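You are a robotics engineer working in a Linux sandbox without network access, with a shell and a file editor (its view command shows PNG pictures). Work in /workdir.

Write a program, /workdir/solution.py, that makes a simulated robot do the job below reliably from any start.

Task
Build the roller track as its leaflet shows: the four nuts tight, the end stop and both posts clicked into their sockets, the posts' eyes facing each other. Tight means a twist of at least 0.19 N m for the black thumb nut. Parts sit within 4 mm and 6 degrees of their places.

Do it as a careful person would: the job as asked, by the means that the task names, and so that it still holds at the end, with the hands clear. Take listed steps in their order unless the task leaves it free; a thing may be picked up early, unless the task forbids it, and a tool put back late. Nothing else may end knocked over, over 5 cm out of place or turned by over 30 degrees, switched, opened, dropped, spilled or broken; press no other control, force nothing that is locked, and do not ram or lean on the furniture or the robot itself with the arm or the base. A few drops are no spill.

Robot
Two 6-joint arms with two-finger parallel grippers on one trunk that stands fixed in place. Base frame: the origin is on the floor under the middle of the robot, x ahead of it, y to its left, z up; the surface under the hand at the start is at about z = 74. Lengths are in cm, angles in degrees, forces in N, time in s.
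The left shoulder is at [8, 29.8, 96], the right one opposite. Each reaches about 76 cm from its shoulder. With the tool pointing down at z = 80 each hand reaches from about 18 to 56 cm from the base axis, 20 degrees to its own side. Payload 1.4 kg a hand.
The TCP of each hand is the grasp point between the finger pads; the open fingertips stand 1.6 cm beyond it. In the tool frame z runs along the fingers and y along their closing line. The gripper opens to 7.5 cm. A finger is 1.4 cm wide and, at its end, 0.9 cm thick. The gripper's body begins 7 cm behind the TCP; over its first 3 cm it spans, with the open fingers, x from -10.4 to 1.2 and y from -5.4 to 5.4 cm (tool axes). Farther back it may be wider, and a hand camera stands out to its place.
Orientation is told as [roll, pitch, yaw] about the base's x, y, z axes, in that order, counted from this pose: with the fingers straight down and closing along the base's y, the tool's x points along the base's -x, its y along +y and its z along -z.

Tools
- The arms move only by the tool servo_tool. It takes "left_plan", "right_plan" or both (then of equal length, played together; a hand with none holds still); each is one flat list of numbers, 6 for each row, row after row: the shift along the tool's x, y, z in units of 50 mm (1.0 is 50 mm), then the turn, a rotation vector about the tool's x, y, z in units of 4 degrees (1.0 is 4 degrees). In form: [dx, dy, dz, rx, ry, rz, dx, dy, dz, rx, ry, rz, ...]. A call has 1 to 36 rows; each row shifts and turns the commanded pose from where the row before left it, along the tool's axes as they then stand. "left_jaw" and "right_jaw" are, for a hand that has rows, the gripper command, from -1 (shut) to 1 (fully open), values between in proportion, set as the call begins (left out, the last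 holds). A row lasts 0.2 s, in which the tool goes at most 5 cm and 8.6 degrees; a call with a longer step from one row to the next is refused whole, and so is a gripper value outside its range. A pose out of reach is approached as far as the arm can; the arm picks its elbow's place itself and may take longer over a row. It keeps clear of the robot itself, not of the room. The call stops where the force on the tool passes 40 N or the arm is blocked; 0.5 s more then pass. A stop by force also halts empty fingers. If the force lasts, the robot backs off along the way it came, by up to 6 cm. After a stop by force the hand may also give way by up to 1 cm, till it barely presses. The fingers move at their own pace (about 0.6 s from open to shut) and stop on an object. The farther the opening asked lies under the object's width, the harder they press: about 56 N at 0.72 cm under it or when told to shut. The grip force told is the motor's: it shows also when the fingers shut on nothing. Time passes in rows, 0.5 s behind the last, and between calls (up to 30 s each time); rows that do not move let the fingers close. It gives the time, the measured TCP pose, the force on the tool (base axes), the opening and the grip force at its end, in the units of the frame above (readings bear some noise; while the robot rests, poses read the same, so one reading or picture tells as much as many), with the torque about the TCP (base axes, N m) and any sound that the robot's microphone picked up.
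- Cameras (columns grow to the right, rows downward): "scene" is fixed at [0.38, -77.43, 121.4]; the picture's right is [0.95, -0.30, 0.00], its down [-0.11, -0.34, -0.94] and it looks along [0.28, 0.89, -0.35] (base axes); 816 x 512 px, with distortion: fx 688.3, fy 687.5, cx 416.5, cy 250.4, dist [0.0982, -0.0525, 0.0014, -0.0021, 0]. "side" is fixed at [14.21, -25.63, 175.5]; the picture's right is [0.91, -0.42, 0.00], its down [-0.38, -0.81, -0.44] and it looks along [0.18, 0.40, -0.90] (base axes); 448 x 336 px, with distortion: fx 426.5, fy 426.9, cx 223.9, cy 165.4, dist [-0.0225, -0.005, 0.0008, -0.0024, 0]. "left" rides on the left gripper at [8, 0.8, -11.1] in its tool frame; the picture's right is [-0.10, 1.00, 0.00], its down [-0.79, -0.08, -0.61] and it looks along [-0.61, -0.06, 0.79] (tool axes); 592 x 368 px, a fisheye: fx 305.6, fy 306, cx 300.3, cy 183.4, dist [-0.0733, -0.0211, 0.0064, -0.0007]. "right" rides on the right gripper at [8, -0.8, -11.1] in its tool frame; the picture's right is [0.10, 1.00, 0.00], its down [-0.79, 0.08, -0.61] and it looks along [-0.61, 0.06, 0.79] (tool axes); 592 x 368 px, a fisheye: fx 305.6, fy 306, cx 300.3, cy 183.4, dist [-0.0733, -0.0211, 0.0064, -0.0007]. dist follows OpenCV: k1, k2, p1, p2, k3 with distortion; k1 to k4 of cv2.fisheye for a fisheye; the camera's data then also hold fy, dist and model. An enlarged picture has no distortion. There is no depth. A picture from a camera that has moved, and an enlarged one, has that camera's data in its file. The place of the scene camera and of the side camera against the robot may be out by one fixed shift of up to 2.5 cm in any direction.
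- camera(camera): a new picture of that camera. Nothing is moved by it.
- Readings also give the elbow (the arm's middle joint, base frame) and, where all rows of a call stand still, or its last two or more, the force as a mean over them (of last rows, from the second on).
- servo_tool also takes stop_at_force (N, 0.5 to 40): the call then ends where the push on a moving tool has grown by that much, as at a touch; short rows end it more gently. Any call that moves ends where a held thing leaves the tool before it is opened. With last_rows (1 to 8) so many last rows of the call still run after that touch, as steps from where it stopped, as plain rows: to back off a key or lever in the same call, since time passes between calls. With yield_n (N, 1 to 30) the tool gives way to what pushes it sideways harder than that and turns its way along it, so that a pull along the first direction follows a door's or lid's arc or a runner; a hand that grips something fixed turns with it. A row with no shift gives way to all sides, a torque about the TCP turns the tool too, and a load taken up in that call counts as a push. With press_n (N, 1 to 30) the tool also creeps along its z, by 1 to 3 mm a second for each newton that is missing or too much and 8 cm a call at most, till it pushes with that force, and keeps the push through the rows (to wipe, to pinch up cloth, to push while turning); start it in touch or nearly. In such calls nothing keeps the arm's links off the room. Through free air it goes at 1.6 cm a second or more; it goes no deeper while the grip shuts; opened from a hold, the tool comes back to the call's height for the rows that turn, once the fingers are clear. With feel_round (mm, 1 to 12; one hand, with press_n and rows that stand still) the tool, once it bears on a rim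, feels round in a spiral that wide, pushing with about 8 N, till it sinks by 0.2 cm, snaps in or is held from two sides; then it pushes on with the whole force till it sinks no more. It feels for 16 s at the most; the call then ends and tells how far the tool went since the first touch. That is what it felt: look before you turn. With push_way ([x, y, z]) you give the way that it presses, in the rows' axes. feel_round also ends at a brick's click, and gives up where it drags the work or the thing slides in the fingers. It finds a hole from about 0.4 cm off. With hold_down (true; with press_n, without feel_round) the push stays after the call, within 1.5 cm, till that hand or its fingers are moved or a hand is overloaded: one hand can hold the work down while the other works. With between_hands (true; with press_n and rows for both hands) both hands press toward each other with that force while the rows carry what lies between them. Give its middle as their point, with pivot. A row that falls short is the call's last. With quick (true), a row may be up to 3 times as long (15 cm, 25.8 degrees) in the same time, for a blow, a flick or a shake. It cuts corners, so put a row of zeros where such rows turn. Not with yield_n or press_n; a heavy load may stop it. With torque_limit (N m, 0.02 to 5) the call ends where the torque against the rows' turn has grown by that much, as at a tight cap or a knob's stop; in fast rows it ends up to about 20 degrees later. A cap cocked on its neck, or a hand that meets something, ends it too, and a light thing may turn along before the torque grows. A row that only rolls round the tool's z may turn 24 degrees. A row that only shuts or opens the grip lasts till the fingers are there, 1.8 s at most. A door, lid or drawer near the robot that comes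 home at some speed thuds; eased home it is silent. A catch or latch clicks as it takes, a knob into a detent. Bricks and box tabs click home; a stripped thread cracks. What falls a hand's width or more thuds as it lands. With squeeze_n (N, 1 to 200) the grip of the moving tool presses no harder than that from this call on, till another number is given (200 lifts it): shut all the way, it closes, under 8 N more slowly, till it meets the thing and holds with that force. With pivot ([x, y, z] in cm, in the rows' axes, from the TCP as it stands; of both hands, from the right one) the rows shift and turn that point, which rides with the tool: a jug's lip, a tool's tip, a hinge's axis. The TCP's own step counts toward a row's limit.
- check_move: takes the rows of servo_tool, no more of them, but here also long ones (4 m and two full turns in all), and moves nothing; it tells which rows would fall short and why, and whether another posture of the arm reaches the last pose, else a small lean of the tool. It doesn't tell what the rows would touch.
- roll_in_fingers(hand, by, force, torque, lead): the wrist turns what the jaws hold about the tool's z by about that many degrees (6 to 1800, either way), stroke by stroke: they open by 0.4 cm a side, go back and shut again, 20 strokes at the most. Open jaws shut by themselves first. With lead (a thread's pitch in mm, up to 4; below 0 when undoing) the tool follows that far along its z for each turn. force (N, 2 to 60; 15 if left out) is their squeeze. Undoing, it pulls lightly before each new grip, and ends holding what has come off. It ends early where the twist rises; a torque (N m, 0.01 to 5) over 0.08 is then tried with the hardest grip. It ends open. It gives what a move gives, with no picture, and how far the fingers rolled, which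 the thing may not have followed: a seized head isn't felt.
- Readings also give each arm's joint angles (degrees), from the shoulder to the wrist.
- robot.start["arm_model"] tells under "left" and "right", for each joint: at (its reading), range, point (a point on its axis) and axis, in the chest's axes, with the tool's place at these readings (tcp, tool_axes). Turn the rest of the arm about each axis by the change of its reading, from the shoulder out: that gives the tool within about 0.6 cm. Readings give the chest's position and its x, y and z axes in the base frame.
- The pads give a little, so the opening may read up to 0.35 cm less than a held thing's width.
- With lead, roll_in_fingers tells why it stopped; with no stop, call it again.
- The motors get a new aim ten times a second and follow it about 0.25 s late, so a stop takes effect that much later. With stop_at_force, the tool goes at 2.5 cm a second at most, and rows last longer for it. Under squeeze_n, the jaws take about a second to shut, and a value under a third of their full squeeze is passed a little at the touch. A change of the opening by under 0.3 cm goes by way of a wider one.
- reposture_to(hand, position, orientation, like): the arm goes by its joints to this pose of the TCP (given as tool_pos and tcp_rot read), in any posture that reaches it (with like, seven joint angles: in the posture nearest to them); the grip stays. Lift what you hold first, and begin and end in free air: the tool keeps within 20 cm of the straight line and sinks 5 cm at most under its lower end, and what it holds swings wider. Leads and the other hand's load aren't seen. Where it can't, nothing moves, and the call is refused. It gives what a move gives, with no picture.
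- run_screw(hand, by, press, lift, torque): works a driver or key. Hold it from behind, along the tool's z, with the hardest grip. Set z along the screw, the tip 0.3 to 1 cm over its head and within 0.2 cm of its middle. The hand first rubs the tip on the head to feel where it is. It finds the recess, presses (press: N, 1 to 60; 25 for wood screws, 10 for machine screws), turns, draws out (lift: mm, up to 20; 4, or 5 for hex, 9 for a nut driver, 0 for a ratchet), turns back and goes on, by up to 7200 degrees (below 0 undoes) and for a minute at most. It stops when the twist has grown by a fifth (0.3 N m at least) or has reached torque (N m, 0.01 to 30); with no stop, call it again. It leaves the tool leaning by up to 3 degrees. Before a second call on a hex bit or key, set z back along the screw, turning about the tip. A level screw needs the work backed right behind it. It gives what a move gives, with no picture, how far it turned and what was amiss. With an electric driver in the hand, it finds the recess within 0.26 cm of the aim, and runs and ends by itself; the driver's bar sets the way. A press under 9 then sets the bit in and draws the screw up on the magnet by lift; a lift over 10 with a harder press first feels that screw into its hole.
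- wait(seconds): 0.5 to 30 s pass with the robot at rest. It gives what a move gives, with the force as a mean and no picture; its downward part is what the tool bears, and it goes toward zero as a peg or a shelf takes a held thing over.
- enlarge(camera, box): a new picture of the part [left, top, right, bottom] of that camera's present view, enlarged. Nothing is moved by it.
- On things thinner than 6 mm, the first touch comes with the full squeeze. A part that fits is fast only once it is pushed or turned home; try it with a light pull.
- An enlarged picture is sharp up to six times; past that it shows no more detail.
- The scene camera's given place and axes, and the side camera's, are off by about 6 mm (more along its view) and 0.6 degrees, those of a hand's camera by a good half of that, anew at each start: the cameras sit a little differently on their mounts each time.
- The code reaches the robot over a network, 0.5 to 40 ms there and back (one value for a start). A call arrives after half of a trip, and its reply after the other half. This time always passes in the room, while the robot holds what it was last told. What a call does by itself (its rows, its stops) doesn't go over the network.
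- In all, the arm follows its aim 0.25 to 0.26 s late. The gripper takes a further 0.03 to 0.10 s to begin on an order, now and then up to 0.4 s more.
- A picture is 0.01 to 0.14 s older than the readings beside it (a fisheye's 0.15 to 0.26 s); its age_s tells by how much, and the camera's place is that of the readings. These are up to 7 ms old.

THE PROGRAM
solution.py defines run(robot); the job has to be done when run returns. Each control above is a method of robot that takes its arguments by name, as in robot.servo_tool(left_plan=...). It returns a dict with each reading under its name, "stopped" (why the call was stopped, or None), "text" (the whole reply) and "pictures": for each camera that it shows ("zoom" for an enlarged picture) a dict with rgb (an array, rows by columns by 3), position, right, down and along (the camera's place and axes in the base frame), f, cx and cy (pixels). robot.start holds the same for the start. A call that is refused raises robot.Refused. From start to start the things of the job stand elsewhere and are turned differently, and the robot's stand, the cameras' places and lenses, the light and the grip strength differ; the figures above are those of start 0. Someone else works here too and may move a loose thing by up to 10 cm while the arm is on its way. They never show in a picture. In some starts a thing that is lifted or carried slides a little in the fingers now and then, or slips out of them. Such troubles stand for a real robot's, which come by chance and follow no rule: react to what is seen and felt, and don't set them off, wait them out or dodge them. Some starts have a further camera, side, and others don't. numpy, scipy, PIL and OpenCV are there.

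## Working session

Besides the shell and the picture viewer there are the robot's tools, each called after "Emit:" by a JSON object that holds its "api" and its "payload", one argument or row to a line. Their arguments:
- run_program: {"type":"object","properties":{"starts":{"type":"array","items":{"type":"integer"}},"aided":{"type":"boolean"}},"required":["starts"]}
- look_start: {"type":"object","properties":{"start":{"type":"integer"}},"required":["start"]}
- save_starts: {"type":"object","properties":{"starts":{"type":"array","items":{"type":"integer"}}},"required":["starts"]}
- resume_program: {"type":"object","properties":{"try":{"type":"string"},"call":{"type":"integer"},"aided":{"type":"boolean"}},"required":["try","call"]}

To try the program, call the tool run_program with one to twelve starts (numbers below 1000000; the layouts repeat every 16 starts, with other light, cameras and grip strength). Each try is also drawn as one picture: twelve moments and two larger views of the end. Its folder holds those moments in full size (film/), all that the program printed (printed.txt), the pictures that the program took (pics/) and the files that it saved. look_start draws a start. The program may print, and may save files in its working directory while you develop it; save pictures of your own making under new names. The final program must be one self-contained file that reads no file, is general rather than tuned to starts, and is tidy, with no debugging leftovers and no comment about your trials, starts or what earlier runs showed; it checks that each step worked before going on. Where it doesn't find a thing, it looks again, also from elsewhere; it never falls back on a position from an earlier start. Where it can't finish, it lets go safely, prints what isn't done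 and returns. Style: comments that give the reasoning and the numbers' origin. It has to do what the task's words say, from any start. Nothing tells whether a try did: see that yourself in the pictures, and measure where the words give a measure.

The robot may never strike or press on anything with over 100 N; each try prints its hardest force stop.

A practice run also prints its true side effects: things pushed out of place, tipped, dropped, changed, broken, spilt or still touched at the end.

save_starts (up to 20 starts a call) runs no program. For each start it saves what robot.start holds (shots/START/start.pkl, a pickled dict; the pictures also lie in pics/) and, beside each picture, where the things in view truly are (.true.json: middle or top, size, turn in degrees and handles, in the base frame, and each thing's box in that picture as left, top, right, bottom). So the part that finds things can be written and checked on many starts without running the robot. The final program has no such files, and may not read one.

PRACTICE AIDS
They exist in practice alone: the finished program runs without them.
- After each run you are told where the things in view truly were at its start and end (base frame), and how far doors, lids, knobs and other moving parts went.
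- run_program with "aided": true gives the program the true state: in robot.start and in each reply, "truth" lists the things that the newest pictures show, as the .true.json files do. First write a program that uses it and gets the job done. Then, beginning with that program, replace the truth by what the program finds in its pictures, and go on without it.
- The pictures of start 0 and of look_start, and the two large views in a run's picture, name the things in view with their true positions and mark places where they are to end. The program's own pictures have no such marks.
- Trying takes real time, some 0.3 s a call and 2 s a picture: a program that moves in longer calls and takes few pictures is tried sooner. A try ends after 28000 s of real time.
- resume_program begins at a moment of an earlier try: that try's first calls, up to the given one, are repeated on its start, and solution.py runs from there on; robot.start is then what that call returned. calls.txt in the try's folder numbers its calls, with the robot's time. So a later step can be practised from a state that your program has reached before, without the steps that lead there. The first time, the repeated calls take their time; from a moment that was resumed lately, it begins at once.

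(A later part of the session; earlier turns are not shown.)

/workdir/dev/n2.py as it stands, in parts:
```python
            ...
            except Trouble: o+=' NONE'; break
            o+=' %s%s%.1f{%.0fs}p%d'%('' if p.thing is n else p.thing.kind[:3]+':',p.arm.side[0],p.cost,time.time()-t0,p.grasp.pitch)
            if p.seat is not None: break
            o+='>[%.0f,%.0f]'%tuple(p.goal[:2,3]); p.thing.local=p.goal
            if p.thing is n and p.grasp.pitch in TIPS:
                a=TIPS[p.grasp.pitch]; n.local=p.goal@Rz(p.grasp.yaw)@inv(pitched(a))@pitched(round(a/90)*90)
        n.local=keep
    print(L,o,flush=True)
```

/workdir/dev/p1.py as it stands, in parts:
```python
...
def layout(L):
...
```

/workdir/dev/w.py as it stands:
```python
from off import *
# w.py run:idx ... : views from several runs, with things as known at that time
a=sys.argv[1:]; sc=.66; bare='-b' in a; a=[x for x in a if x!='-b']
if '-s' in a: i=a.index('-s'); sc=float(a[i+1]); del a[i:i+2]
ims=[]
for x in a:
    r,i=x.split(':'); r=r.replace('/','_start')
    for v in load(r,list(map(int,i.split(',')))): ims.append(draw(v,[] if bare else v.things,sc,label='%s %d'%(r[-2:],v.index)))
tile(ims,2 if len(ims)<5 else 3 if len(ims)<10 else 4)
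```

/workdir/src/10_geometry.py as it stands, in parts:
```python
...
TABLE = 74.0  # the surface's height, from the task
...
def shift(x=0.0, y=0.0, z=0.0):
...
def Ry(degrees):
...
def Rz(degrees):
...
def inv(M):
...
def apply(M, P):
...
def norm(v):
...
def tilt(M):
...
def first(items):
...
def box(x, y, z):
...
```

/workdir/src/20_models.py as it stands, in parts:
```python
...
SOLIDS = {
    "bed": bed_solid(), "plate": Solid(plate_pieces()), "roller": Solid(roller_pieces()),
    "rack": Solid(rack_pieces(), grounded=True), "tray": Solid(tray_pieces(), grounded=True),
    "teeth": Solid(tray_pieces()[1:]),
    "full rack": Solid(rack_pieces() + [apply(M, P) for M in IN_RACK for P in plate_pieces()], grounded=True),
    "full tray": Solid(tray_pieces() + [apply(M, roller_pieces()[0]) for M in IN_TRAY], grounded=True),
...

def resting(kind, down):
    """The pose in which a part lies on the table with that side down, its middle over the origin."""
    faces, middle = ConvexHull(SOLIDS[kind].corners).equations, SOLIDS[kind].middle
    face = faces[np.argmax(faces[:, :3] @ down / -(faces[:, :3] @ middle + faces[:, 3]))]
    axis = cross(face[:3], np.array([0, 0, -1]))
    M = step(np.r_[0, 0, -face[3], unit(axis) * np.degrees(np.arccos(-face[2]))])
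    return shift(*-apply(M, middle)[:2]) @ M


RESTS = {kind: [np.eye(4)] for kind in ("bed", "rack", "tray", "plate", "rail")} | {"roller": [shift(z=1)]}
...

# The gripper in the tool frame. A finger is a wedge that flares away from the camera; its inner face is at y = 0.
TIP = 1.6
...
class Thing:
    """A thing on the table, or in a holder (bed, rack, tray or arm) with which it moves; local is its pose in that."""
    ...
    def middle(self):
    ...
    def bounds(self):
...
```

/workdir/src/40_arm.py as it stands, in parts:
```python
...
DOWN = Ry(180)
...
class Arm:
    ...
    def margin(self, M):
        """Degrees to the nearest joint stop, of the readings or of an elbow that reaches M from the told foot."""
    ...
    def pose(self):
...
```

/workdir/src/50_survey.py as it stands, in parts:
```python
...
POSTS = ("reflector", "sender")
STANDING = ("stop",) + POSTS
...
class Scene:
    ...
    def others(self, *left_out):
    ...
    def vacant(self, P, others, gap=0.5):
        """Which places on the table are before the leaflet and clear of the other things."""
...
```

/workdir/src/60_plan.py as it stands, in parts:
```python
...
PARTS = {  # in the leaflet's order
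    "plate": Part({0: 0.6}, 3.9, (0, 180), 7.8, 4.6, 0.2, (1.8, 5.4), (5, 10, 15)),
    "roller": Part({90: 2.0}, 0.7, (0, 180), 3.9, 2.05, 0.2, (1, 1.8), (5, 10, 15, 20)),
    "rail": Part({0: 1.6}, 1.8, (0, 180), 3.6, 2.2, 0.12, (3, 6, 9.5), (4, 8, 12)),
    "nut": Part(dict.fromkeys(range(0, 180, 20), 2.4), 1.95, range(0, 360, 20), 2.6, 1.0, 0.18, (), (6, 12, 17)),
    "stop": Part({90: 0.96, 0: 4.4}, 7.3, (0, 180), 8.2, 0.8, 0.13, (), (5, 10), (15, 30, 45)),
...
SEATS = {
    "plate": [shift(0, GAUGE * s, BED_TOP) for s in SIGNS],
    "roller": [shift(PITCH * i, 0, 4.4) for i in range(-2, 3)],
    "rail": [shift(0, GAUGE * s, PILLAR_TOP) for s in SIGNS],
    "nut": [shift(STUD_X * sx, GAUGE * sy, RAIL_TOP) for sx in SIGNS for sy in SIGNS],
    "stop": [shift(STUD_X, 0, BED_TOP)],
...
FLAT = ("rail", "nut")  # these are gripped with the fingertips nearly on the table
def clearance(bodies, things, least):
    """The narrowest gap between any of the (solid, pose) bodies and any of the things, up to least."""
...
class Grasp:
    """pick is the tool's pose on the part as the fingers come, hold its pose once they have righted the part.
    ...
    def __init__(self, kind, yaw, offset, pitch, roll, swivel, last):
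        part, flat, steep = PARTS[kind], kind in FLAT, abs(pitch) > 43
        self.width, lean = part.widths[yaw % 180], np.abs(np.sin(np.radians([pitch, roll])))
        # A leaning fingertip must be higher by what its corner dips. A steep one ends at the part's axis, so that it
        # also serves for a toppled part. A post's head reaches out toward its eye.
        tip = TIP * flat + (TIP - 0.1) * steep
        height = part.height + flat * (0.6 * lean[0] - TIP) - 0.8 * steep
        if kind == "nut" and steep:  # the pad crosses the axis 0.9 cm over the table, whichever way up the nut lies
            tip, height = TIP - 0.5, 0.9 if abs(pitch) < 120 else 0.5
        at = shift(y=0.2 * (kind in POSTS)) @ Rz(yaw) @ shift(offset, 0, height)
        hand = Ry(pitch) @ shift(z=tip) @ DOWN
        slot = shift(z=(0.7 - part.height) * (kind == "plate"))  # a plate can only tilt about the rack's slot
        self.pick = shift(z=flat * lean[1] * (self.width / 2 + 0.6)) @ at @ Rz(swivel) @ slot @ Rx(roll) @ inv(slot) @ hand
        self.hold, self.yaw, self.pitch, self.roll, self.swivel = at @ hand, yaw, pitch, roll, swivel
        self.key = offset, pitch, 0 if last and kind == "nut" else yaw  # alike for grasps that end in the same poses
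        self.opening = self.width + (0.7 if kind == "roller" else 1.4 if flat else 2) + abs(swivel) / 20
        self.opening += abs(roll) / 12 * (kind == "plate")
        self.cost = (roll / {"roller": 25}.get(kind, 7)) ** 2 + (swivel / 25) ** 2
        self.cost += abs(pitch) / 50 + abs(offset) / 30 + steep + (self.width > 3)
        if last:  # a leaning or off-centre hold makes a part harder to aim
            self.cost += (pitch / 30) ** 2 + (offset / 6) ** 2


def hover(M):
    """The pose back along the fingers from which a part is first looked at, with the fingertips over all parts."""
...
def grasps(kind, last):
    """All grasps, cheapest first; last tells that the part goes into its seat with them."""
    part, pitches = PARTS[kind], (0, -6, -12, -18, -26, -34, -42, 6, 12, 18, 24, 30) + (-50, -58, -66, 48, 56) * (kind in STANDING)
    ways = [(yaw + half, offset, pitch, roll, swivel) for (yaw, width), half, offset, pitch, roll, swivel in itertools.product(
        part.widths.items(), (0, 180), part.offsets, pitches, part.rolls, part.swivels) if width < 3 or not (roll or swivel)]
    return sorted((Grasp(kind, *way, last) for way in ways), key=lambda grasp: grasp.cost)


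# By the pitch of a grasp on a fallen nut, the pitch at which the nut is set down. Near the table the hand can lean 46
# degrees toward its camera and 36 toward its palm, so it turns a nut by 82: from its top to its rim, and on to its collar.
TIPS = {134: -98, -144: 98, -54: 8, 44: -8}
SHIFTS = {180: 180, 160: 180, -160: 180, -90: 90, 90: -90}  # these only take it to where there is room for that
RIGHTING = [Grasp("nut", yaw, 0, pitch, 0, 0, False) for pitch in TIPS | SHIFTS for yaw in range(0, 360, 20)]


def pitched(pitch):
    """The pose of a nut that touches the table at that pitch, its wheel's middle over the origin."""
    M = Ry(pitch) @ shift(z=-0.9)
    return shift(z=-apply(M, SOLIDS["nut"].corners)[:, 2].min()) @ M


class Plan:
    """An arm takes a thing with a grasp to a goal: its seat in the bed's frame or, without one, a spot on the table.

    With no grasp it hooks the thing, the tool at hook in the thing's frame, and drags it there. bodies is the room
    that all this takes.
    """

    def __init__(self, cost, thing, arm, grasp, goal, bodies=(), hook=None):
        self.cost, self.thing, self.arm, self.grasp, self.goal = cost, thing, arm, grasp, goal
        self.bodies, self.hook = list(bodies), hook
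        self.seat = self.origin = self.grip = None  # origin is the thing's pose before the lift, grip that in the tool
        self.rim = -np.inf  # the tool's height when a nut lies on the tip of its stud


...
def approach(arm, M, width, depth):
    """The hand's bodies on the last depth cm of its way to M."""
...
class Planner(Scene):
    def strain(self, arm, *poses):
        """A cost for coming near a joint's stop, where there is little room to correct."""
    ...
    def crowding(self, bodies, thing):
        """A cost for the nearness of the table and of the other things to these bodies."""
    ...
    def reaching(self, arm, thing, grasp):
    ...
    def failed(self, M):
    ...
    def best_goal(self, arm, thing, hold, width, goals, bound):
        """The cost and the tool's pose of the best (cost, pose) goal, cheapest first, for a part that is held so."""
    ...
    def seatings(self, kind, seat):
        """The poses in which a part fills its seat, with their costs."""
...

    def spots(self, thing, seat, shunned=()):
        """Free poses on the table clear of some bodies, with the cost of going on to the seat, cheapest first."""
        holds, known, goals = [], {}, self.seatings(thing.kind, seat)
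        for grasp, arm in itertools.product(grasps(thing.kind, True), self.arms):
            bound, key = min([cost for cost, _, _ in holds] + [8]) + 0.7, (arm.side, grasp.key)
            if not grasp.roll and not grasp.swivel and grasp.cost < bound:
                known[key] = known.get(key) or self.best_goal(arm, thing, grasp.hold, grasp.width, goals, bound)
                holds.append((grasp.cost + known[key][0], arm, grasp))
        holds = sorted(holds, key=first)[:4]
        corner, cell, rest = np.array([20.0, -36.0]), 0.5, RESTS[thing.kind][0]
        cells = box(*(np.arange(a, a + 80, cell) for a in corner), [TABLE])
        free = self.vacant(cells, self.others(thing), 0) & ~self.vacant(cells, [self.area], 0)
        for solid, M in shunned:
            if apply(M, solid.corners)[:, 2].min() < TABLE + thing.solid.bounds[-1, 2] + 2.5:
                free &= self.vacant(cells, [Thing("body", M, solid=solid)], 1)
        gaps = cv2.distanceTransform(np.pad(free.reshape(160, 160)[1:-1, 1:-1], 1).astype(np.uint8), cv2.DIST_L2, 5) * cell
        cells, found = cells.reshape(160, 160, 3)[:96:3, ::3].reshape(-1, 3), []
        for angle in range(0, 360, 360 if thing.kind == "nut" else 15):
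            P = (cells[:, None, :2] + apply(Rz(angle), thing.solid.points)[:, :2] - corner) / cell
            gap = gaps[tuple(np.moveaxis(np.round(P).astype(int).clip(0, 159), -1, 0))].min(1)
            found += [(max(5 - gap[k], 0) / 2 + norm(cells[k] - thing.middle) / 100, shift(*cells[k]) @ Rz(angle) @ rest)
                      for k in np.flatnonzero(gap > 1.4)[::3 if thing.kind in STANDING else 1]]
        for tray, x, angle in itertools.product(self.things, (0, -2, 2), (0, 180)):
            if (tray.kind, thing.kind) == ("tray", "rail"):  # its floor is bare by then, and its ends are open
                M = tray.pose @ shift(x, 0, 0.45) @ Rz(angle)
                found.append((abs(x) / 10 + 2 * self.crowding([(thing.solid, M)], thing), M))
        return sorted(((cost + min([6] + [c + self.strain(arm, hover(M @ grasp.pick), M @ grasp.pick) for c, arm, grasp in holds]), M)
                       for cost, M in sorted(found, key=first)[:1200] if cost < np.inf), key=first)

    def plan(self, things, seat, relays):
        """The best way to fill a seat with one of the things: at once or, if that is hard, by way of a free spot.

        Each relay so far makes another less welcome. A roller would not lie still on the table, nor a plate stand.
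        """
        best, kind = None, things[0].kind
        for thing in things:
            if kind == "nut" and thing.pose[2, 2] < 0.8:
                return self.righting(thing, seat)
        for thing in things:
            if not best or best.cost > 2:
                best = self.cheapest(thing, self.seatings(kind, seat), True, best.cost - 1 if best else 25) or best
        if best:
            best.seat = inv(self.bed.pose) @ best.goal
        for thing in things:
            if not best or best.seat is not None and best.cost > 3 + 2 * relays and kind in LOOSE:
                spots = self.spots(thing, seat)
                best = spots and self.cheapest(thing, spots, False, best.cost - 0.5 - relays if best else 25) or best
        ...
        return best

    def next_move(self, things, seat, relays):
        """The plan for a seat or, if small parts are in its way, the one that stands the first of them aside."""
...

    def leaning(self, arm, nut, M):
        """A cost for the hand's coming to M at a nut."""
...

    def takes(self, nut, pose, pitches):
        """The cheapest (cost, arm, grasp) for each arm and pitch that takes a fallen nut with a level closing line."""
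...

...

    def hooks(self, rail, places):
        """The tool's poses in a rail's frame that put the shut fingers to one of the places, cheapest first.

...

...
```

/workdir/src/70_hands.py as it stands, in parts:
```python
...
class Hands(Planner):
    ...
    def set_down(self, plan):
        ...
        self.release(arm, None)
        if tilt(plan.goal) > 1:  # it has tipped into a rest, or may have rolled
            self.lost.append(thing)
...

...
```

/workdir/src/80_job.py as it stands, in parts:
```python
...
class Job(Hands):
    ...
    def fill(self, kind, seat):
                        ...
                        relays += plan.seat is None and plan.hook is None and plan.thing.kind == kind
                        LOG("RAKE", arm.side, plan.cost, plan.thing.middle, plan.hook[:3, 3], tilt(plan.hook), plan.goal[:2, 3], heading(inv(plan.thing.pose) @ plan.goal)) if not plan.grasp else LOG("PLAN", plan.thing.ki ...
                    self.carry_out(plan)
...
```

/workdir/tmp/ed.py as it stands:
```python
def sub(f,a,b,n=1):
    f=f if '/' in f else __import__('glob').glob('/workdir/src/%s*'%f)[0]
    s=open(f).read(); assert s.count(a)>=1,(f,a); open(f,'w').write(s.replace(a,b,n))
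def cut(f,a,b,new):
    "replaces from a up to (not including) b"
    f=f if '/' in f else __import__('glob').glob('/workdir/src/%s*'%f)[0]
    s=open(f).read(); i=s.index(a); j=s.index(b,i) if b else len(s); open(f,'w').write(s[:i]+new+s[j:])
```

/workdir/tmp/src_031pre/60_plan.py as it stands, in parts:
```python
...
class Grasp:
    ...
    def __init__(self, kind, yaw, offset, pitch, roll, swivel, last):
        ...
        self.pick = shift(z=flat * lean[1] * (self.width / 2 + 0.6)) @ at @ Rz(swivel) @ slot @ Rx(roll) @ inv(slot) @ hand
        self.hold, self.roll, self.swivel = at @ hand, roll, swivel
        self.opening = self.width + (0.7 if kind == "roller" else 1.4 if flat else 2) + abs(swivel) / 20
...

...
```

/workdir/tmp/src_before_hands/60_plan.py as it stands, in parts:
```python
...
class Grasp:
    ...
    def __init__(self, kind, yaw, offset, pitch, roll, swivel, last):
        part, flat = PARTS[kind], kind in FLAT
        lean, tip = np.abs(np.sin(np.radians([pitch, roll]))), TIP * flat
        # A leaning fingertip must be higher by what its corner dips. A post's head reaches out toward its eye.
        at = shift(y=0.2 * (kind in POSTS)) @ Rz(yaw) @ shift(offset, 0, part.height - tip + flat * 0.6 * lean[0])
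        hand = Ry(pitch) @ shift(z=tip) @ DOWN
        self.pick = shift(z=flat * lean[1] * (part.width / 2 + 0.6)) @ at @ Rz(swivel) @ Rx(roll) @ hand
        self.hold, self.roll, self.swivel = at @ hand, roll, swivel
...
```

```bash
cd /workdir; PYTHONPATH=tmp python3 - <<'E'
from ed import *
cut('60','# By the pitch of a grasp on a fallen nut','def pitched(pitch):','''# By the pitch of a grasp on a fallen nut, the pitch at which the nut is set down. Near the table the hand can lean 46
# degrees toward its camera and 36 toward its palm. A nut tips by itself from its top onto its rim beyond 65 degrees, and
# onto its collar within 37 of upright; these leave 12 degrees to spare. The last two only take it to a roomier spot.
TO_RIM, TO_COLLAR = {134: -103, -144: 102}, {-70: 24, -54: 12, 44: -24}
ON_TOP, ON_RIM = {180: 180, 160: 180, -160: 180}, {-90: 90, 90: -90}


@functools.lru_cache(None)
def nut_grasps(pitch):
    return [Grasp("nut", yaw, 0, pitch, 0, 0, False) for yaw in range(0, 360, 20)]


''')
cut('60','    def takes(self, nut, pose, pitches):','    def hooks(self, rail, places):','''    def taking(self, nut, pose, puts):
        """The cheapest (cost, arm, grasp, end) that takes a nut from a pose, with a level closing line, to one of the puts."""
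        best = np.inf, None, None, None
        for cost, arm, pitch, end in puts:
            for grasp in nut_grasps(pitch):
                M = pose @ grasp.pick
                if cost + 0.5 < best[0] and abs(M[2, 1]) < 0.2 and M[2, 2] < -0.6:
                    best = min(best, (cost + self.leaning(arm, nut, M) + self.failed(M), arm, grasp, end), key=first)
        return best

    def putting(self, nut, ways, spots, then=None, turns=12):
        """For each arm and way the cheapest put, (cost, arm, pitch, tool's pose), with that of going on to one of then."""
        found, least = [], then[0][0] if then else 0
        for arm, (pitch, lie) in itertools.product(self.arms, ways.items()):
            best, bound = [], least + 9
            for (cost, spot), k in itertools.product(spots, range(turns)):
                if cost + least >= bound:
                    break
                spot = spot @ Rz(360 * k / turns)
                M = spot @ pitched(lie) @ nut_grasps(pitch)[0].hold
                cost += self.leaning(arm, nut, M)
                if then is not None and cost + least < bound:
                    cost += self.taking(nut, spot @ pitched(90 * round(lie / 90)), then)[0]
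                if cost < bound:
                    best, bound = [(cost, arm, pitch, M)], cost - 0.5
            found += best
        return sorted(found, key=first)

    def righting(self, nut, seat):
        """The next plan for a fallen nut, or None. It is worked out backward from the nut's standing on its collar."""
        spots, on_rim = self.free_spots(nut), tilt(nut.pose) > 45
        puts = self.putting(nut, TO_COLLAR, self.spots(nut, seat)[:150:3])
        puts = puts if on_rim else self.putting(nut, TO_RIM, spots, puts)
        best = self.taking(nut, nut.pose, puts)
        if puts and best[0] > puts[0][0] + 4:
            shifts = self.putting(nut, ON_RIM if on_rim else ON_TOP, spots[::7], puts, 12 if on_rim else 3)
            best = min(best, self.taking(nut, nut.pose, [(cost + 2, *put) for cost, *put in shifts]), key=first)
        cost, arm, grasp, end = best
        bodies = arm and self.reaching(arm, nut, grasp) + approach(arm, end, 3.1, 2)
        return Plan(cost, nut, arm, grasp, end @ inv(grasp.hold), bodies) if cost < np.inf else None

''')
cut('60','    def spots(self, thing, seat, shunned=()):','    def plan(self, things, seat, relays):','''    def free_spots(self, thing, shunned=()):
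        """Free poses on the table clear of some bodies, with a cost for their narrowness, cheapest first."""
        corner, cell, rest, found = np.array([20.0, -36.0]), 0.5, RESTS[thing.kind][0], []
        cells = box(*(np.arange(a, a + 80, cell) for a in corner), [TABLE])
        free = self.vacant(cells, self.others(thing), 0) & ~self.vacant(cells, [self.area], 0)
        for solid, M in shunned:
            if apply(M, solid.corners)[:, 2].min() < TABLE + thing.solid.bounds[-1, 2] + 2.5:
                free &= self.vacant(cells, [Thing("body", M, solid=solid)], 1)
        gaps = cv2.distanceTransform(np.pad(free.reshape(160, 160)[1:-1, 1:-1], 1).astype(np.uint8), cv2.DIST_L2, 5) * cell
        cells = cells.reshape(160, 160, 3)[:96:3, ::3].reshape(-1, 3)
        for angle in range(0, 360, 360 if thing.kind == "nut" else 15):
            P = (cells[:, None, :2] + apply(Rz(angle), thing.solid.points)[:, :2] - corner) / cell
            gap = gaps[tuple(np.moveaxis(np.round(P).astype(int).clip(0, 159), -1, 0))].min(1)
            found += [(max(5 - gap[k], 0) / 2 + norm(cells[k] - thing.middle) / 100, shift(*cells[k]) @ Rz(angle) @ rest)
                      for k in np.flatnonzero(gap > 1.4)[::3 if thing.kind in STANDING else 1]]
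        for tray, x, angle in itertools.product(self.things, (0, -2, 2), (0, 180)):
            if (tray.kind, thing.kind) == ("tray", "rail"):  # its floor is bare by then, and its ends are open
                M = tray.pose @ shift(x, 0, 0.45) @ Rz(angle)
                found.append((abs(x) / 10 + 2 * self.crowding([(thing.solid, M)], thing), M))
        return [spot for spot in sorted(found, key=first)[:1200] if spot[0] < np.inf]

    def spots(self, thing, seat, shunned=()):
        """The free spots, with the cost of going on from there to the seat added."""
        holds, known, goals = [], {}, self.seatings(thing.kind, seat)
        for grasp, arm in itertools.product(grasps(thing.kind, True), self.arms):
            bound, key = min([cost for cost, _, _ in holds] + [8]) + 0.7, (arm.side, grasp.key)
            if not grasp.roll and not grasp.swivel and grasp.cost < bound:
                known[key] = known.get(key) or self.best_goal(arm, thing, grasp.hold, grasp.width, goals, bound)
                holds.append((grasp.cost + known[key][0], arm, grasp))
        holds = sorted(holds, key=first)[:4]
        return sorted(((cost + min([6] + [c + self.strain(arm, hover(M @ grasp.pick), M @ grasp.pick) for c, arm, grasp in holds]), M)
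                       for cost, M in self.free_spots(thing, shunned)), key=first)

''')
sub('60','self.hold, self.yaw, self.pitch, self.roll, self.swivel = at @ hand, yaw, pitch, roll, swivel','self.hold, self.roll, self.swivel = at @ hand, roll, swivel')
sub('/workdir/dev/n2.py','''p.grasp.pitch)
''','''p.grasp.key[1])
''')
cut('/workdir/dev/n2.py','            if p.thing is n and p.grasp.pitch in TIPS:','        n.local=keep','''            W=TO_RIM|TO_COLLAR
            if p.thing is n and p.grasp.key[1] in W:
                a=W[p.grasp.key[1]]; n.local=p.goal@Rz(p.grasp.key[2])@inv(pitched(a))@pitched(round(a/90)*90)
''')
E
cd dev; (timeout 560 python3 n2.py 32 33 34 35 36 37 38 39 > ../tmp/a.txt 2>&1 & timeout 560 python3 n2.py 40 41 42 43 44 45 46 47 > ../tmp/b.txt 2>&1; wait); cat ../tmp/a.txt ../tmp/b.txt
```

```text
32  || [40.  9.] l4.0{21s}p-144>[45,38] l0.2{3s}p-70>[46,15] l0.0{0s}p0 || [ 42. -17.] r4.1{12s}p134>[56,-4] l1.1{2s}p44>[47,12] l0.0{0s}p0
33  || [41. 11.] r2.7{17s}p-144>[66,-3] NONE || [58.  2.] sen:r2.7{23s}p-18>[38,8] l4.0{10s}p134>[56,-2] r2.9{2s}p-70>[47,10] l0.1{0s}p0
34  || [45.  4.] r3.4{28s}p134>[58,-5] NONE || [57. 28.] l5.3{10s}p134>[53,1] sto:l0.7{8s}p-26>[52,12] r0.9{1s}p44>[41,-2] l0.1{0s}p0
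35  || [22. 23.] l5.6{12s}p-160>[44,12] r0.7{14s}p134>[56,-1] l0.8{2s}p-54>[45,6] l0.0{0s}p0 || [59. 22.] l0.6{10s}p134>[54,5] r0.1{2s}p44>[43,4] l0.0{0s}p0
36  || [32. 19.] l3.2{13s}p-144>[56,17] NONE || [ 32. -10.] l3.8{14s}p134>[36,12] l6.8{3s}p90>[34,-0] l5.7{2s}p90>[35,10] l1.1{1s}p44>[35,10] l0.0{0s}p0
37  || [32.  5.] r2.9{13s}p134>[58,-3] NONE || [ 50. -14.] r1.4{9s}p134>[58,-3] NONE
38  || [48. -2.] l3.0{7s}p134>[44,-2] l6.8{4s}p90>[37,-4] r8.2{6s}p90>[37,-3] r7.3{6s}p90>[46,-23] r6.8{4s}p90>[56,-23] r6.5{4s}p90>[52,-18] || [40. -5.] l5.9{17s}p160>[44,-4] l6.1{17s}p160>[54,3] r2.6{9s}p134>[58,-11] NONE
39  || [38. -1.] sen:l1.8{12s}p0>[56,24] r4.3{11s}p180>[47,-2] r0.5{9s}p134>[52,-8] l0.5{3s}p44>[41,0] l0.0{0s}p0 || [ 45. -14.] sto:r1.6{5s}p0>[34,2] l0.8{5s}p134>[52,-2] NONE
40  || [ 34. -11.] r1.6{4s}p134>[47,-4] l0.8{2s}p44>[44,5] l0.9{0s}p0 || [ 49. -18.] r1.4{3s}p-144>[48,-14] l1.1{2s}p44>[51,-0] r0.7{0s}p-18
41  || [27. -8.] r4.1{26s}p160>[56,-4] r5.0{30s}p160>[46,-10] r3.0{32s}p180>[47,-12] r6.5{38s}p180>[50,-16] r8.1{32s}p180>[36,-30] r5.3{38s}p160>[53,-10] || [ 58. -32.] r5.0{35s}p160>[56,-15] sto:r3.5{44s}p0>[42,-28] r3.1{30s}p160>[60,-15] r3.7{23s}p-144>[62,-25] NONE
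42  || [ 47. -10.] sto:r2.1{18s}p-18>[42,4] r3.1{10s}p134>[41,-13] r4.8{3s}p90>[44,-13] r3.2{2s}p-70>[42,-6] l1.3{2s}p-18 || [52. -5.] sen:r1.0{15s}p-34>[50,9] r2.3{5s}p-144>[54,-12] NONE
43  || [ 43. -24.] r4.8{11s}p180>[56,-27] sto:r2.0{5s}p-6>[40,-26] r1.3{3s}p-144>[53,-23] r3.2{2s}p-90>[51,-21] r5.7{2s}p-90>[52,-22] r2.3{2s}p-70>[33,-5] || [50. -8.] r1.0{4s}p-144>[58,-9] NONE
44  || [ 43. -22.] r3.5{11s}p180>[47,-24] r3.2{7s}p134>[52,-17] r4.3{5s}p90>[41,-20] r5.8{6s}p90>[51,-19] r4.6{5s}p-90>[41,-19] r5.4{6s}p-90>[49,-16] || [ 48. -10.] r3.4{7s}p-144>[44,-14] r4.6{5s}p90>[43,-17] r7.0{5s}p90>[36,-6] r6.3{5s}p90>[42,-13] r4.4{5s}p90>[42,-16] r5.6{6s}p90>[36,-6]
45  || [39. -8.] l2.7{5s}p134>[54,1] NONE || [56.  7.] r1.8{6s}p134>[48,-10] l1.9{2s}p44>[34,24] l0.0{0s}p0
```

```bash
cd /workdir; PYTHONPATH=tmp python3 - <<'E'
from ed import *
sub('60','''                if then is not None and cost + least < bound:
                    cost += self.taking(nut, spot @ pitched(90 * round(lie / 90)), then)[0]
''','''                if then is not None:
                    cost += self.taking(nut, spot @ pitched(90 * round(lie / 90)), then)[0] if cost + least < bound else np.inf
''')
E
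cd dev; (timeout 560 python3 n2.py 32 33 34 36 37 38  > ../tmp/a.txt 2>&1 & timeout 560 python3 n2.py 43 44 46 47 42 41 > ../tmp/b.txt 2>&1; wait); cat ../tmp/a.txt ../tmp/b.txt
```

```text
32  || [40.  9.] l4.0{33s}p-144>[45,38] l0.2{4s}p-70>[46,15] l0.0{0s}p0 || [ 42. -17.] r4.8{28s}p134>[56,-2] l0.7{3s}p44>[47,12] l0.0{0s}p0
33  || [41. 11.] r3.6{28s}p-144>[40,-19] l1.2{1s}p44>[45,10] l0.0{0s}p0 || [58.  2.] l7.1{30s}p134>[56,-2] sen:l2.2{7s}p-34>[58,36] r2.5{1s}p-70>[47,10] l0.0{0s}p0
34  || [45.  4.] r3.9{35s}p134>[56,-5] l1.2{2s}p-54>[44,6] l0.8{1s}p0 || [57. 28.] l9.3{35s}p134>[56,-2] r4.0{2s}p44>[41,-6] l0.6{0s}p0
36  || [32. 19.] l3.6{15s}p-144>[34,11] l1.1{1s}p-70>[35,11] l0.3{0s}p0 || [ 32. -10.] l6.0{19s}p134>[34,7] l1.9{1s}p-70>[35,11] l0.3{0s}p0
37  || [32.  5.] l10.8{38s}p160>[50,4] sen:l2.2{38s}p-34>[38,16] r5.4{26s}p-144>[36,-14] r4.2{3s}p-70>[48,10] l1.9{3s}p0 || [ 50. -14.] r6.7{24s}p160>[50,-10] l4.6{23s}p-144>[50,-10] r3.3{3s}p-70>[47,9] l1.6{2s}p0
38  || [48. -2.] l8.7{32s}p134>[56,-2] sto:r1.5{5s}p0>[36,-22] r2.0{3s}p-54>[47,-3] r0.2{0s}p0 || [40. -5.] l5.0{19s}p180>[47,4] r2.3{13s}p134>[53,-10] l2.2{4s}p44>[41,-4] l0.0{0s}p0
43  || [ 43. -24.] r14.8{47s}p180>[50,-27] sto:r2.0{35s}p-6>[38,-4] r1.6{20s}p-144>[50,-26] r1.2{3s}p-70>[50,-21] r0.0{0s}p0 || [50. -8.] r1.5{19s}p-144>[48,-19] r1.4{2s}p-70>[48,-18] r0.0{0s}p0
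44  || [ 43. -22.] sto:r1.4{38s}p0>[36,-3] r4.6{24s}p160>[58,-22] r1.4{18s}p-144>[39,-20] r0.4{3s}p-70>[44,-22] r0.2{0s}p-6 || [ 48. -10.] r6.6{39s}p-144>[36,-23] r4.0{4s}p-70>[44,-15] r0.2{0s}p-6
46  || [ 40. -14.] l10.3{23s}p-144>[38,-13] r6.9{4s}p44>[54,-8] r2.8{0s}p-34 || [55.  5.] sto:r9.3{32s}p-18>[53,-10] l13.1{22s}p134>[56,-1] sto:r8.3{8s}p-12>[44,-14] r8.4{3s}p-54>[48,9] l1.0{1s}p0
47  || [43. -3.] r2.8{18s}p-160>[54,-16] r0.8{16s}p-144>[44,-4] l0.3{2s}p-70>[41,-4] r0.0{0s}p0 || [48.  5.] r1.9{20s}p-144>[47,2] l1.5{2s}p44>[40,-12] r0.0{0s}p0
42  || [ 47. -10.] ref:l1.6{35s}p-18>[34,36] l5.0{29s}p134>[47,37] l1.2{2s}p-70>[47,36] l0.0{0s}p0 || [52. -5.] l2.5{26s}p134>[47,37] l1.2{2s}p-70>[47,36] l0.0{0s}p0
```

```bash
cd /workdir/dev; ls ../runs/028_start59/ck_*trouble*; cat > n4.py <<'E'
from p1 import *
g=dict(globals()); g['OFFLINE']=True; exec(open('/workdir/dev/hooks.py').read(),g)
job=g['RESTORE'](Job,None,sorted(glob.glob('/workdir/runs/028_start59/ck_*trouble.pkl'))[-1])
t=[t for t in job.things if t.kind=='stop'][0]; print(t.pose,[(x.kind,x.middle.round()) for x in job.things if not x.holder])
R=[]
for gr in grasps('stop',False):
  for arm in job.arms:
    M=t.pose@gr.pick
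    if M[2,2]<-.6 and abs(M[2,1])<.3:
        B=job.reaching(arm,t,gr); low=min(apply(W,s.corners)[:,2].min() for s,W in B)-TABLE
        print(arm.side,gr.key,gr.roll,gr.swivel,'lean %.0f'%tilt(M),'margin %.0f %.0f'%(arm.margin(M),arm.margin(hover(M))),'low %.1f'%low,'crowd %.1f'%job.crowding(B,t),[(x.kind,round(clearance(B,[x],1.5),1)) for x in job.others(t) if clearance(B,[x],1.5)<1.4])
E
python3 n4.py; python3 w.py 028/59:314,315 -s 1
```

```text
../runs/028_start59/ck_2452.00_trouble.pkl
../runs/028_start59/ck_2974.20_trouble.pkl
../runs/028_start59/ck_2983.90_trouble.pkl
../runs/028_start59/ck_2990.90_trouble.pkl
../runs/028_start59/ck_3006.10_trouble.pkl
[[  0.06   0.79  -0.61  43.52]
 [  0.09  -0.61  -0.79 -12.75]
 [ -0.99  -0.    -0.11  75.29]
 [  0.     0.     0.     1.  ]] [('bed', array([38., 11., 78.])), ('tray', array([ 34., -16.,  75.])), ('rack', array([56., 11., 75.])), ('stand', array([10.,  0., 82.])), ('leaflet', array([76., -4., 88.])), ('stop', array([ 41., -15.,  75.])), ('sender', array([ 39., -30.,  78.])), ('reflector', array([64., 15., 78.])), ('panel', array([69., 43., 81.])), ('leaflet', array([ 74., -60.,  88.])), ('box', array([ 37., -37.,  75.])), ('box', array([ 41., -46.,  75.])), ('box', array([ 50., -37.,  75.]))]
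left (0, 48, 180) 0 0 lean 48 margin -80 -127 low -0.0 crowd inf [('tray', -0.2), ('sender', -0.1), ('box', 1.3)]
right (0, 48, 180) 0 0 lean 48 margin 27 26 low -0.0 crowd inf [('tray', -0.2), ('sender', -0.1), ('box', 1.3)]
left (0, -50, 0) 0 0 lean 46 margin -97 -140 low -1.0 crowd inf [('tray', -0.0), ('sender', -0.0), ('box', -0.7)]
right (0, -50, 0) 0 0 lean 46 margin -15 21 low -1.0 crowd inf [('tray', -0.0), ('sender', -0.0), ('box', -0.7)]
left (0, 56, 180) 0 0 lean 40 margin -70 -105 low 0.1 crowd inf [('tray', -0.3), ('sender', 0.5)]
right (0, 56, 180) 0 0 lean 40 margin 33 32 low 0.1 crowd inf [('tray', -0.3), ('sender', 0.5)]
left (0, -58, 0) 0 0 lean 38 margin -87 -120 low 0.1 crowd inf [('tray', -1.0), ('sender', -0.1), ('box', 0.1)]
right (0, -58, 0) 0 0 lean 38 margin -15 7 low 0.1 crowd inf [('tray', -1.0), ('sender', -0.1), ('box', 0.1)]
left (0, -66, 0) 0 0 lean 30 margin -78 -103 low 0.1 crowd inf [('tray', -0.5), ('sender', -0.1), ('box', 0.8)]
right (0, -66, 0) 0 0 lean 30 margin -15 -2 low 0.1 crowd inf [('tray', -0.5), ('sender', -0.1), ('box', 0.8)]
```

View /workdir/tmp/m.png

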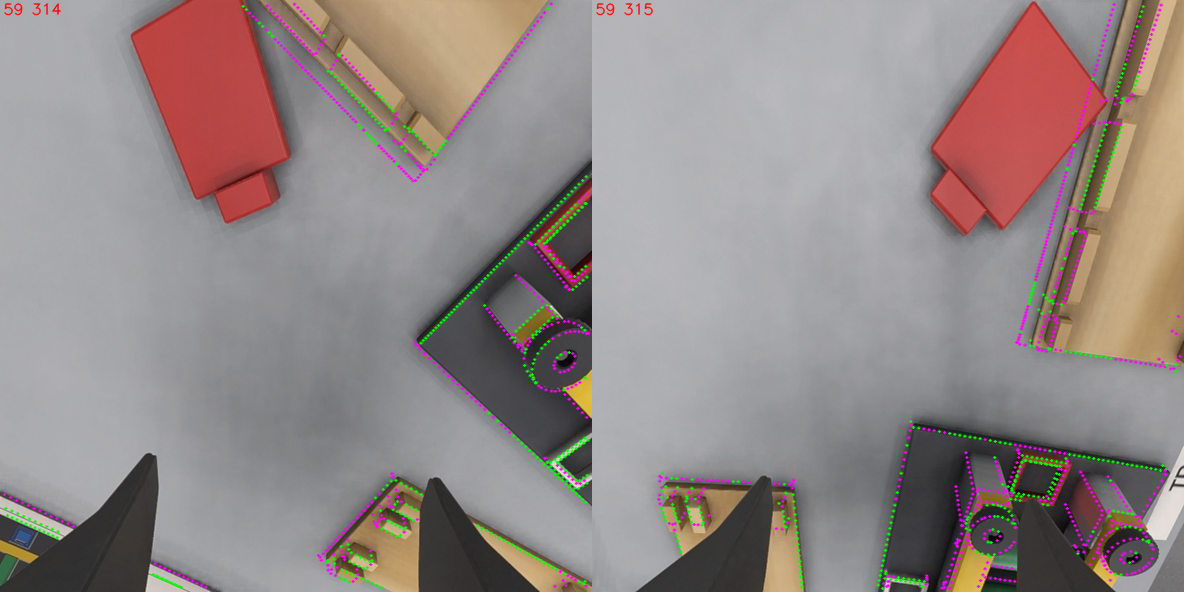

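```bash
cd /workdir; PYTHONPATH=tmp python3 - <<'E'
from ed import *
cut('60','        part, flat, steep = PARTS[kind]','        slot = shift(','''        part, flat = PARTS[kind], kind in FLAT
        self.width, lean = part.widths[yaw % 180], np.abs(np.sin(np.radians([pitch, roll])))
        # A leaning fingertip must be higher by what its corner dips. A post's head reaches out toward its eye.
        at = shift(y=0.2 * (kind in POSTS)) @ Rz(yaw) @ shift(offset, 0, part.height + flat * (0.6 * lean[0] - TIP))
        hand = Ry(pitch) @ shift(z=TIP * flat) @ DOWN
''')
sub('60','abs(offset) / 30 + steep + (self.width > 3)','abs(offset) / 30 + (self.width > 3)')
sub('60','+ (-50, -58, -66, 48, 56) * (kind in STANDING)','+ (-50, -58) * (kind in STANDING)')
cut('60','# By the pitch of a grasp on a fallen nut','class Plan:','''class Tipper:
    """A grasp on a fallen part, whose pads cross the part's axis at height and end beyond cm past it.

    The part is set down at put, pitched by lie, and comes to rest at rest; both have its middle over the origin.
    """
    roll = swivel = 0

    def __init__(self, kind, yaw, pitch, lie, height, beyond, width):
        at = shift(y=0.2 * (kind in POSTS and height > 6)) @ Rz(yaw) @ shift(z=height)
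        self.pick = self.hold = at @ Ry(pitch) @ shift(z=TIP - beyond) @ DOWN
        self.width, self.opening = width, width + 1.4
        self.put, self.rest = (grounded(kind, Ry(a)) for a in (lie, 90 * round(lie / 90) if kind == "nut" else lie))


def ways(kind, lies, *grips):
    """Tippers for each {pitch: lie} and (height, beyond, width), in all the turns that a part's shape makes alike."""
    yaws = range(0, 360, {"nut": 20, "stop": 180}.get(kind, 90))
    return [[Tipper(kind, yaw, pitch, lie, *grip) for yaw in yaws] for pitch, lie in lies.items() for grip in grips]


# For each way that a part can fall: the ways to tip it a quarter turn back, and those that only take it to a roomier spot.
# Near the table the hand can lean 46 degrees toward its camera and 36 toward its palm. A nut tips by itself from its top
# onto its rim beyond 65 degrees, and onto its collar within 37 of upright; its lies leave 12 degrees to spare.
STAND_UP = dict.fromkeys((-54, -62, 48, 58), 0)
FALLS = {
    "nut": [(ways("nut", {-70: 24, -54: 12, 44: -24}, (0.9, 0.5, 2.4)), ways("nut", {-90: 90, 90: -90}, (0.9, 0.5, 2.4))),
            (ways("nut", {134: -103, -144: 102}, (0.5, 0.5, 2.4)), ways("nut", dict.fromkeys((180, 160, -160), 180), (0.5, 0.5, 2.4)))],
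    "stop": [(ways("stop", STAND_UP, (6, 0.15, 4.4), (3.8, 0.4, 4.4)),
              ways("stop", {-96: 96, -120: 96, 96: -96, 72: -96}, (5.5, 0.3, 4.4), (2.2, 0.6, 4.4)))],
} | {kind: [(ways(kind, STAND_UP, (7.3, 0.55, 1.94)),
             ways(kind, {-91: 91, -115: 91, 91: -91, 67: -91}, (7.3, 0.6, 1.94), (0.6, 0.6, 2.2)))] for kind in POSTS}


''')
cut('20','def resting(kind, down):','# The gripper in the tool frame.','''def grounded(kind, M):
    """The pose in which a part that is turned by M touches the table, its middle over the origin."""
    return shift(*-apply(M, SOLIDS[kind].middle)[:2], -apply(M, SOLIDS[kind].corners)[:, 2].min()) @ M


# The pitches in which things lie still. A nut may fall on its rim or its top; a toppled part's foot props it up a little.
RESTS = {kind: [grounded(kind, Ry(pitch)) for pitch in pitches] for kind, pitches in {
    **dict.fromkeys(("bed", "rack", "tray", "plate", "roller", "rail"), [0]),
    "nut": (0, 90, 180), "stop": (0, 96), "reflector": (0, 91), "sender": (0, 91)}.items()}

''')
sub('20','return shift(*-apply(M, SOLIDS[kind].middle)[:2], -apply(M, SOLIDS[kind].corners)[:, 2].min()) @ M','''middle = np.array([0, 0, SOLIDS[kind].middle[2]])
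    return shift(*-apply(M, middle)[:2], -apply(M, SOLIDS[kind].corners)[:, 2].min()) @ M''')
sub('20','def grounded(kind, M):','def resting(kind, M):'); sub('20','[grounded(kind, Ry','[resting(kind, Ry'); sub('60','(grounded(kind, Ry','(resting(kind, Ry')
sub('60','''    def free_spots(self, thing, shunned=()):
        """Free poses on the table clear of some bodies, with a cost for their narrowness, cheapest first."""
        corner, cell, rest, found = np.array([20.0, -36.0]), 0.5, RESTS[thing.kind][0], []
''','''    def free_spots(self, thing, rest, shunned=()):
        """Frames on the table in which a thing can rest clear of some bodies, with a cost for narrowness, cheapest first."""
        corner, cell, found = np.array([20.0, -36.0]), 0.5, []
''')
sub('60','apply(Rz(angle), thing.solid.points)[:, :2] - corner','apply(Rz(angle) @ rest, thing.solid.points)[:, :2] - corner')
sub('60','shift(*cells[k]) @ Rz(angle) @ rest)','shift(*cells[k]) @ Rz(angle))')
sub('60','''        holds = sorted(holds, key=first)[:4]
''','''        holds, rest = sorted(holds, key=first)[:4], RESTS[thing.kind][0]
        spots = [(cost, M @ rest) for cost, M in self.free_spots(thing, rest, shunned)]
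''')
sub('60','for cost, M in self.free_spots(thing, shunned)), key=first)','for cost, M in spots), key=first)')
sub('60','''            if kind == "nut" and thing.pose[2, 2] < 0.8:''','''            if kind in FALLS and thing.pose[2, 2] < 0.8:''')
cut('60','    def leaning(self, arm, nut, M):','    def hooks(self, rail, places):','''    def leaning(self, arm, thing, M, width):
        """A cost for the hand's coming to M at a thing."""
        cost = self.strain(arm, M, hover(M))
        return cost + self.crowding(approach(arm, M, width, 8), thing) if cost < np.inf else cost

    def taking(self, thing, pose, puts):
        """The cheapest (cost, arm, grasp, end) that takes a part from a pose, with a level closing line, to one of the puts."""
        best = np.inf, None, None, None
        for cost, arm, way, end in puts:
            for grasp in way:
                M = pose @ grasp.pick
                if cost + 0.5 < best[0] and abs(M[2, 1]) < 0.2 and M[2, 2] < -0.6:
                    own = self.leaning(arm, thing, M, grasp.opening) + self.failed(M)
                    best = min(best, (cost + own, arm, grasp, end), key=first)
        return best

    def putting(self, thing, some_ways, spots, then=None):
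        """For each arm and way the cheapest put, (cost, arm, way, tool's pose), with that of going on to one of then."""
        found, least = [], then[0][0] if then else 0
        for arm, way in itertools.product(self.arms, some_ways):
            best, bound = [], least + 9
            for (cost, spot), angle in itertools.product(spots, range(0, 360, 30 if thing.kind == "nut" else 360)):
                if cost + least >= bound:
                    break
                spot = spot @ Rz(angle)
                M = spot @ way[0].put @ way[0].hold
                cost += self.leaning(arm, thing, M, way[0].opening)
                if then is not None:
                    cost += self.taking(thing, spot @ way[0].rest, then)[0] if cost + least < bound else np.inf
                if cost < bound:
                    best, bound = [(cost, arm, way, M)], cost - 0.5
            found += best
        return sorted(found, key=first)

    def righting(self, thing, seat):
        """The next plan for a fallen part, or None. It is worked out backward from the part's standing upright."""
        puts, spots = None, self.spots(thing, seat)[::3]
        for tips, shifts in FALLS[thing.kind][:1 + (thing.pose[2, 2] < -0.7)]:
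            puts = self.putting(thing, tips, spots, puts)
            spots = self.free_spots(thing, RESTS[thing.kind][1])
        best = self.taking(thing, thing.pose, puts)
        if puts and best[0] > puts[0][0] + 4:
            puts = [(cost + 2, *put) for cost, *put in self.putting(thing, shifts, spots[::7], puts)]
            best = min(best, self.taking(thing, thing.pose, puts), key=first)
        cost, arm, grasp, end = best
        if cost == np.inf:
            return None
        bodies = self.reaching(arm, thing, grasp) + approach(arm, end, grasp.width + 0.7, 2)
        return Plan(cost, thing, arm, grasp, end @ inv(grasp.hold), bodies)

''')
sub('70','''        if tilt(plan.goal) > 1:  # it has tipped into a rest, or may have rolled''','''        if isinstance(plan.grasp, Tipper):  # it may have come to rest otherwise than meant''')
sub('80','"tilt %.0f" % tilt(plan.grasp.hold), plan.grasp.roll','"tilt %.0f" % tilt(plan.grasp.hold), "lean %.0f %.0f" % (tilt(plan.thing.pose @ plan.grasp.pick), tilt(plan.goal @ plan.grasp.hold)), plan.grasp.roll')
E
cd dev; cat > n2.py <<'E'
from p1 import *
def place(job,ks):
    for kind in ks:
        for t,s in zip([t for t in job.things if t.kind==kind],SEATS[kind]): t.local,t.holder=s,job.bed
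def run(job,n):
    o=' || %s %s'%(n.kind[:3],n.middle[:2].round())
    for i in range(6):
        t0=time.time(); job.stuck=[]
        try: p=job.next_move([n],SEATS[n.kind][0],0)
        except Trouble: o+=' NONE'; break
        o+=' %s%s%.1f{%.0fs}%.0f/%.0f'%('' if p.thing is n else p.thing.kind[:3]+':',p.arm.side[0],p.cost,time.time()-t0,tilt(p.thing.pose@p.grasp.pick),tilt(p.goal@p.grasp.hold))
        if p.seat is not None: break
        o+='>[%.0f,%.0f]'%tuple(p.goal[:2,3]); p.thing.local=p.goal
        if isinstance(p.grasp,Tipper):
            w=[w for st in FALLS[n.kind] for ws in st for w in ws if p.grasp in w][0]
            n.local=p.goal@p.grasp.hold@inv(w[0].hold)@inv(w[0].put)@w[0].rest
    return o
if __name__=='__main__':
 for L in sys.argv[1:]:
    if L=='59':
        g=dict(globals()); g['OFFLINE']=True; exec(open('/workdir/dev/hooks.py').read(),g)
        job=g['RESTORE'](Job,None,sorted(glob.glob('/workdir/runs/028_start59/ck_*trouble.pkl'))[-1]); print(run(job,[t for t in job.things if t.kind=='stop'][0]),flush=True); continue
    L=int(L); job=layout(L); place(job,('plate','roller','rail','nut')); o=''
    for kind in ('stop','sender'):
        n=[t for t in job.things if t.kind==kind][0]; keep=n.local
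        for a in range(L*40,L*40+360,50):
            n.local=keep@Rz(a)@shift(4)@RESTS[kind][1]
            if clearance([(n.solid,n.pose)],job.others(n),1)>0.1: break
        o+=run(job,n); n.local,n.holder=SEATS[kind][0],job.bed
    print(L,o,flush=True)
E
(timeout 300 python3 n2.py 59 32 33 34 > ../tmp/a.txt 2>&1 & timeout 300 python3 n2.py 43 44 46 41 > ../tmp/b.txt 2>&1; wait); cat ../tmp/a.txt ../tmp/b.txt
```

```text
 || sto [ 41. -15.] r5.3{9s}24/24>[50,-13] r1.5{6s}38/58>[52,-14] r1.5{0s}12/12
32  || sto [50. -7.] ref:r0.7{21s}6/6>[40,3] r7.5{13s}24/24>[48,-8] sen:l0.8{9s}12/12>[40,-4] l1.6{5s}34/62>[48,-0] l1.5{0s}18/18 || sen [43. -7.] r3.4{13s}0/0>[46,-12] l0.7{5s}29/62>[47,6] l0.2{0s}6/6
33  || sto [ 52. -18.] r8.0{9s}0/0>[52,-10] sen:l1.2{13s}26/26>[41,10] r4.6{8s}24/24>[56,-14] l2.3{5s}48/48>[50,3] l1.5{0s}18/18 || sen [44. 13.] r3.0{7s}24/24>[52,-4] r3.2{6s}24/24>[52,-9] l1.2{3s}29/62>[50,8] l0.4{0s}0/0
34  || sto [51. -7.] r4.1{7s}0/0>[47,-3] r1.8{6s}38/58>[47,6] l1.5{0s}12/12 || sen [56. 28.] l3.5{7s}24/24>[51,-1] l0.4{4s}43/48>[46,6] l0.2{0s}6/6
43  || sto [ 53. -13.] r4.4{10s}24/24>[52,-14] l1.9{5s}48/48>[46,-10] r1.5{0s}12/12 || sen [ 35. -31.] r10.6{7s}0/0>[50,-27] r6.2{4s}43/48>[48,-22] r0.8{0s}12/12
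44  || sto [ 37. -21.] r6.4{11s}0/0>[42,-16] r2.5{6s}38/58>[48,-12] r1.5{0s}12/12 || sen [45. -8.] ref:l1.1{17s}18/18>[47,6] r4.0{10s}0/0>[41,-4] r1.7{4s}37/54>[40,-4] l0.4{0s}0/0
46  || sto [51. -2.] ref:r6.8{13s}34/34>[60,-10] l9.6{9s}24/24>[48,-3] r3.9{8s}24/24>[55,-2] l1.8{4s}48/48>[52,2] l1.7{0s}18/18 || sen [71. 37.] NONE
41  || sto [ 48. -20.] sen:r2.5{14s}0/0>[35,-4] ref:r2.4{16s}34/34>[50,6] r5.8{8s}0/0>[48,-18] r3.9{6s}38/58>[52,-15] r3.6{3s}12/12 || sen [31. -6.] NONE
```

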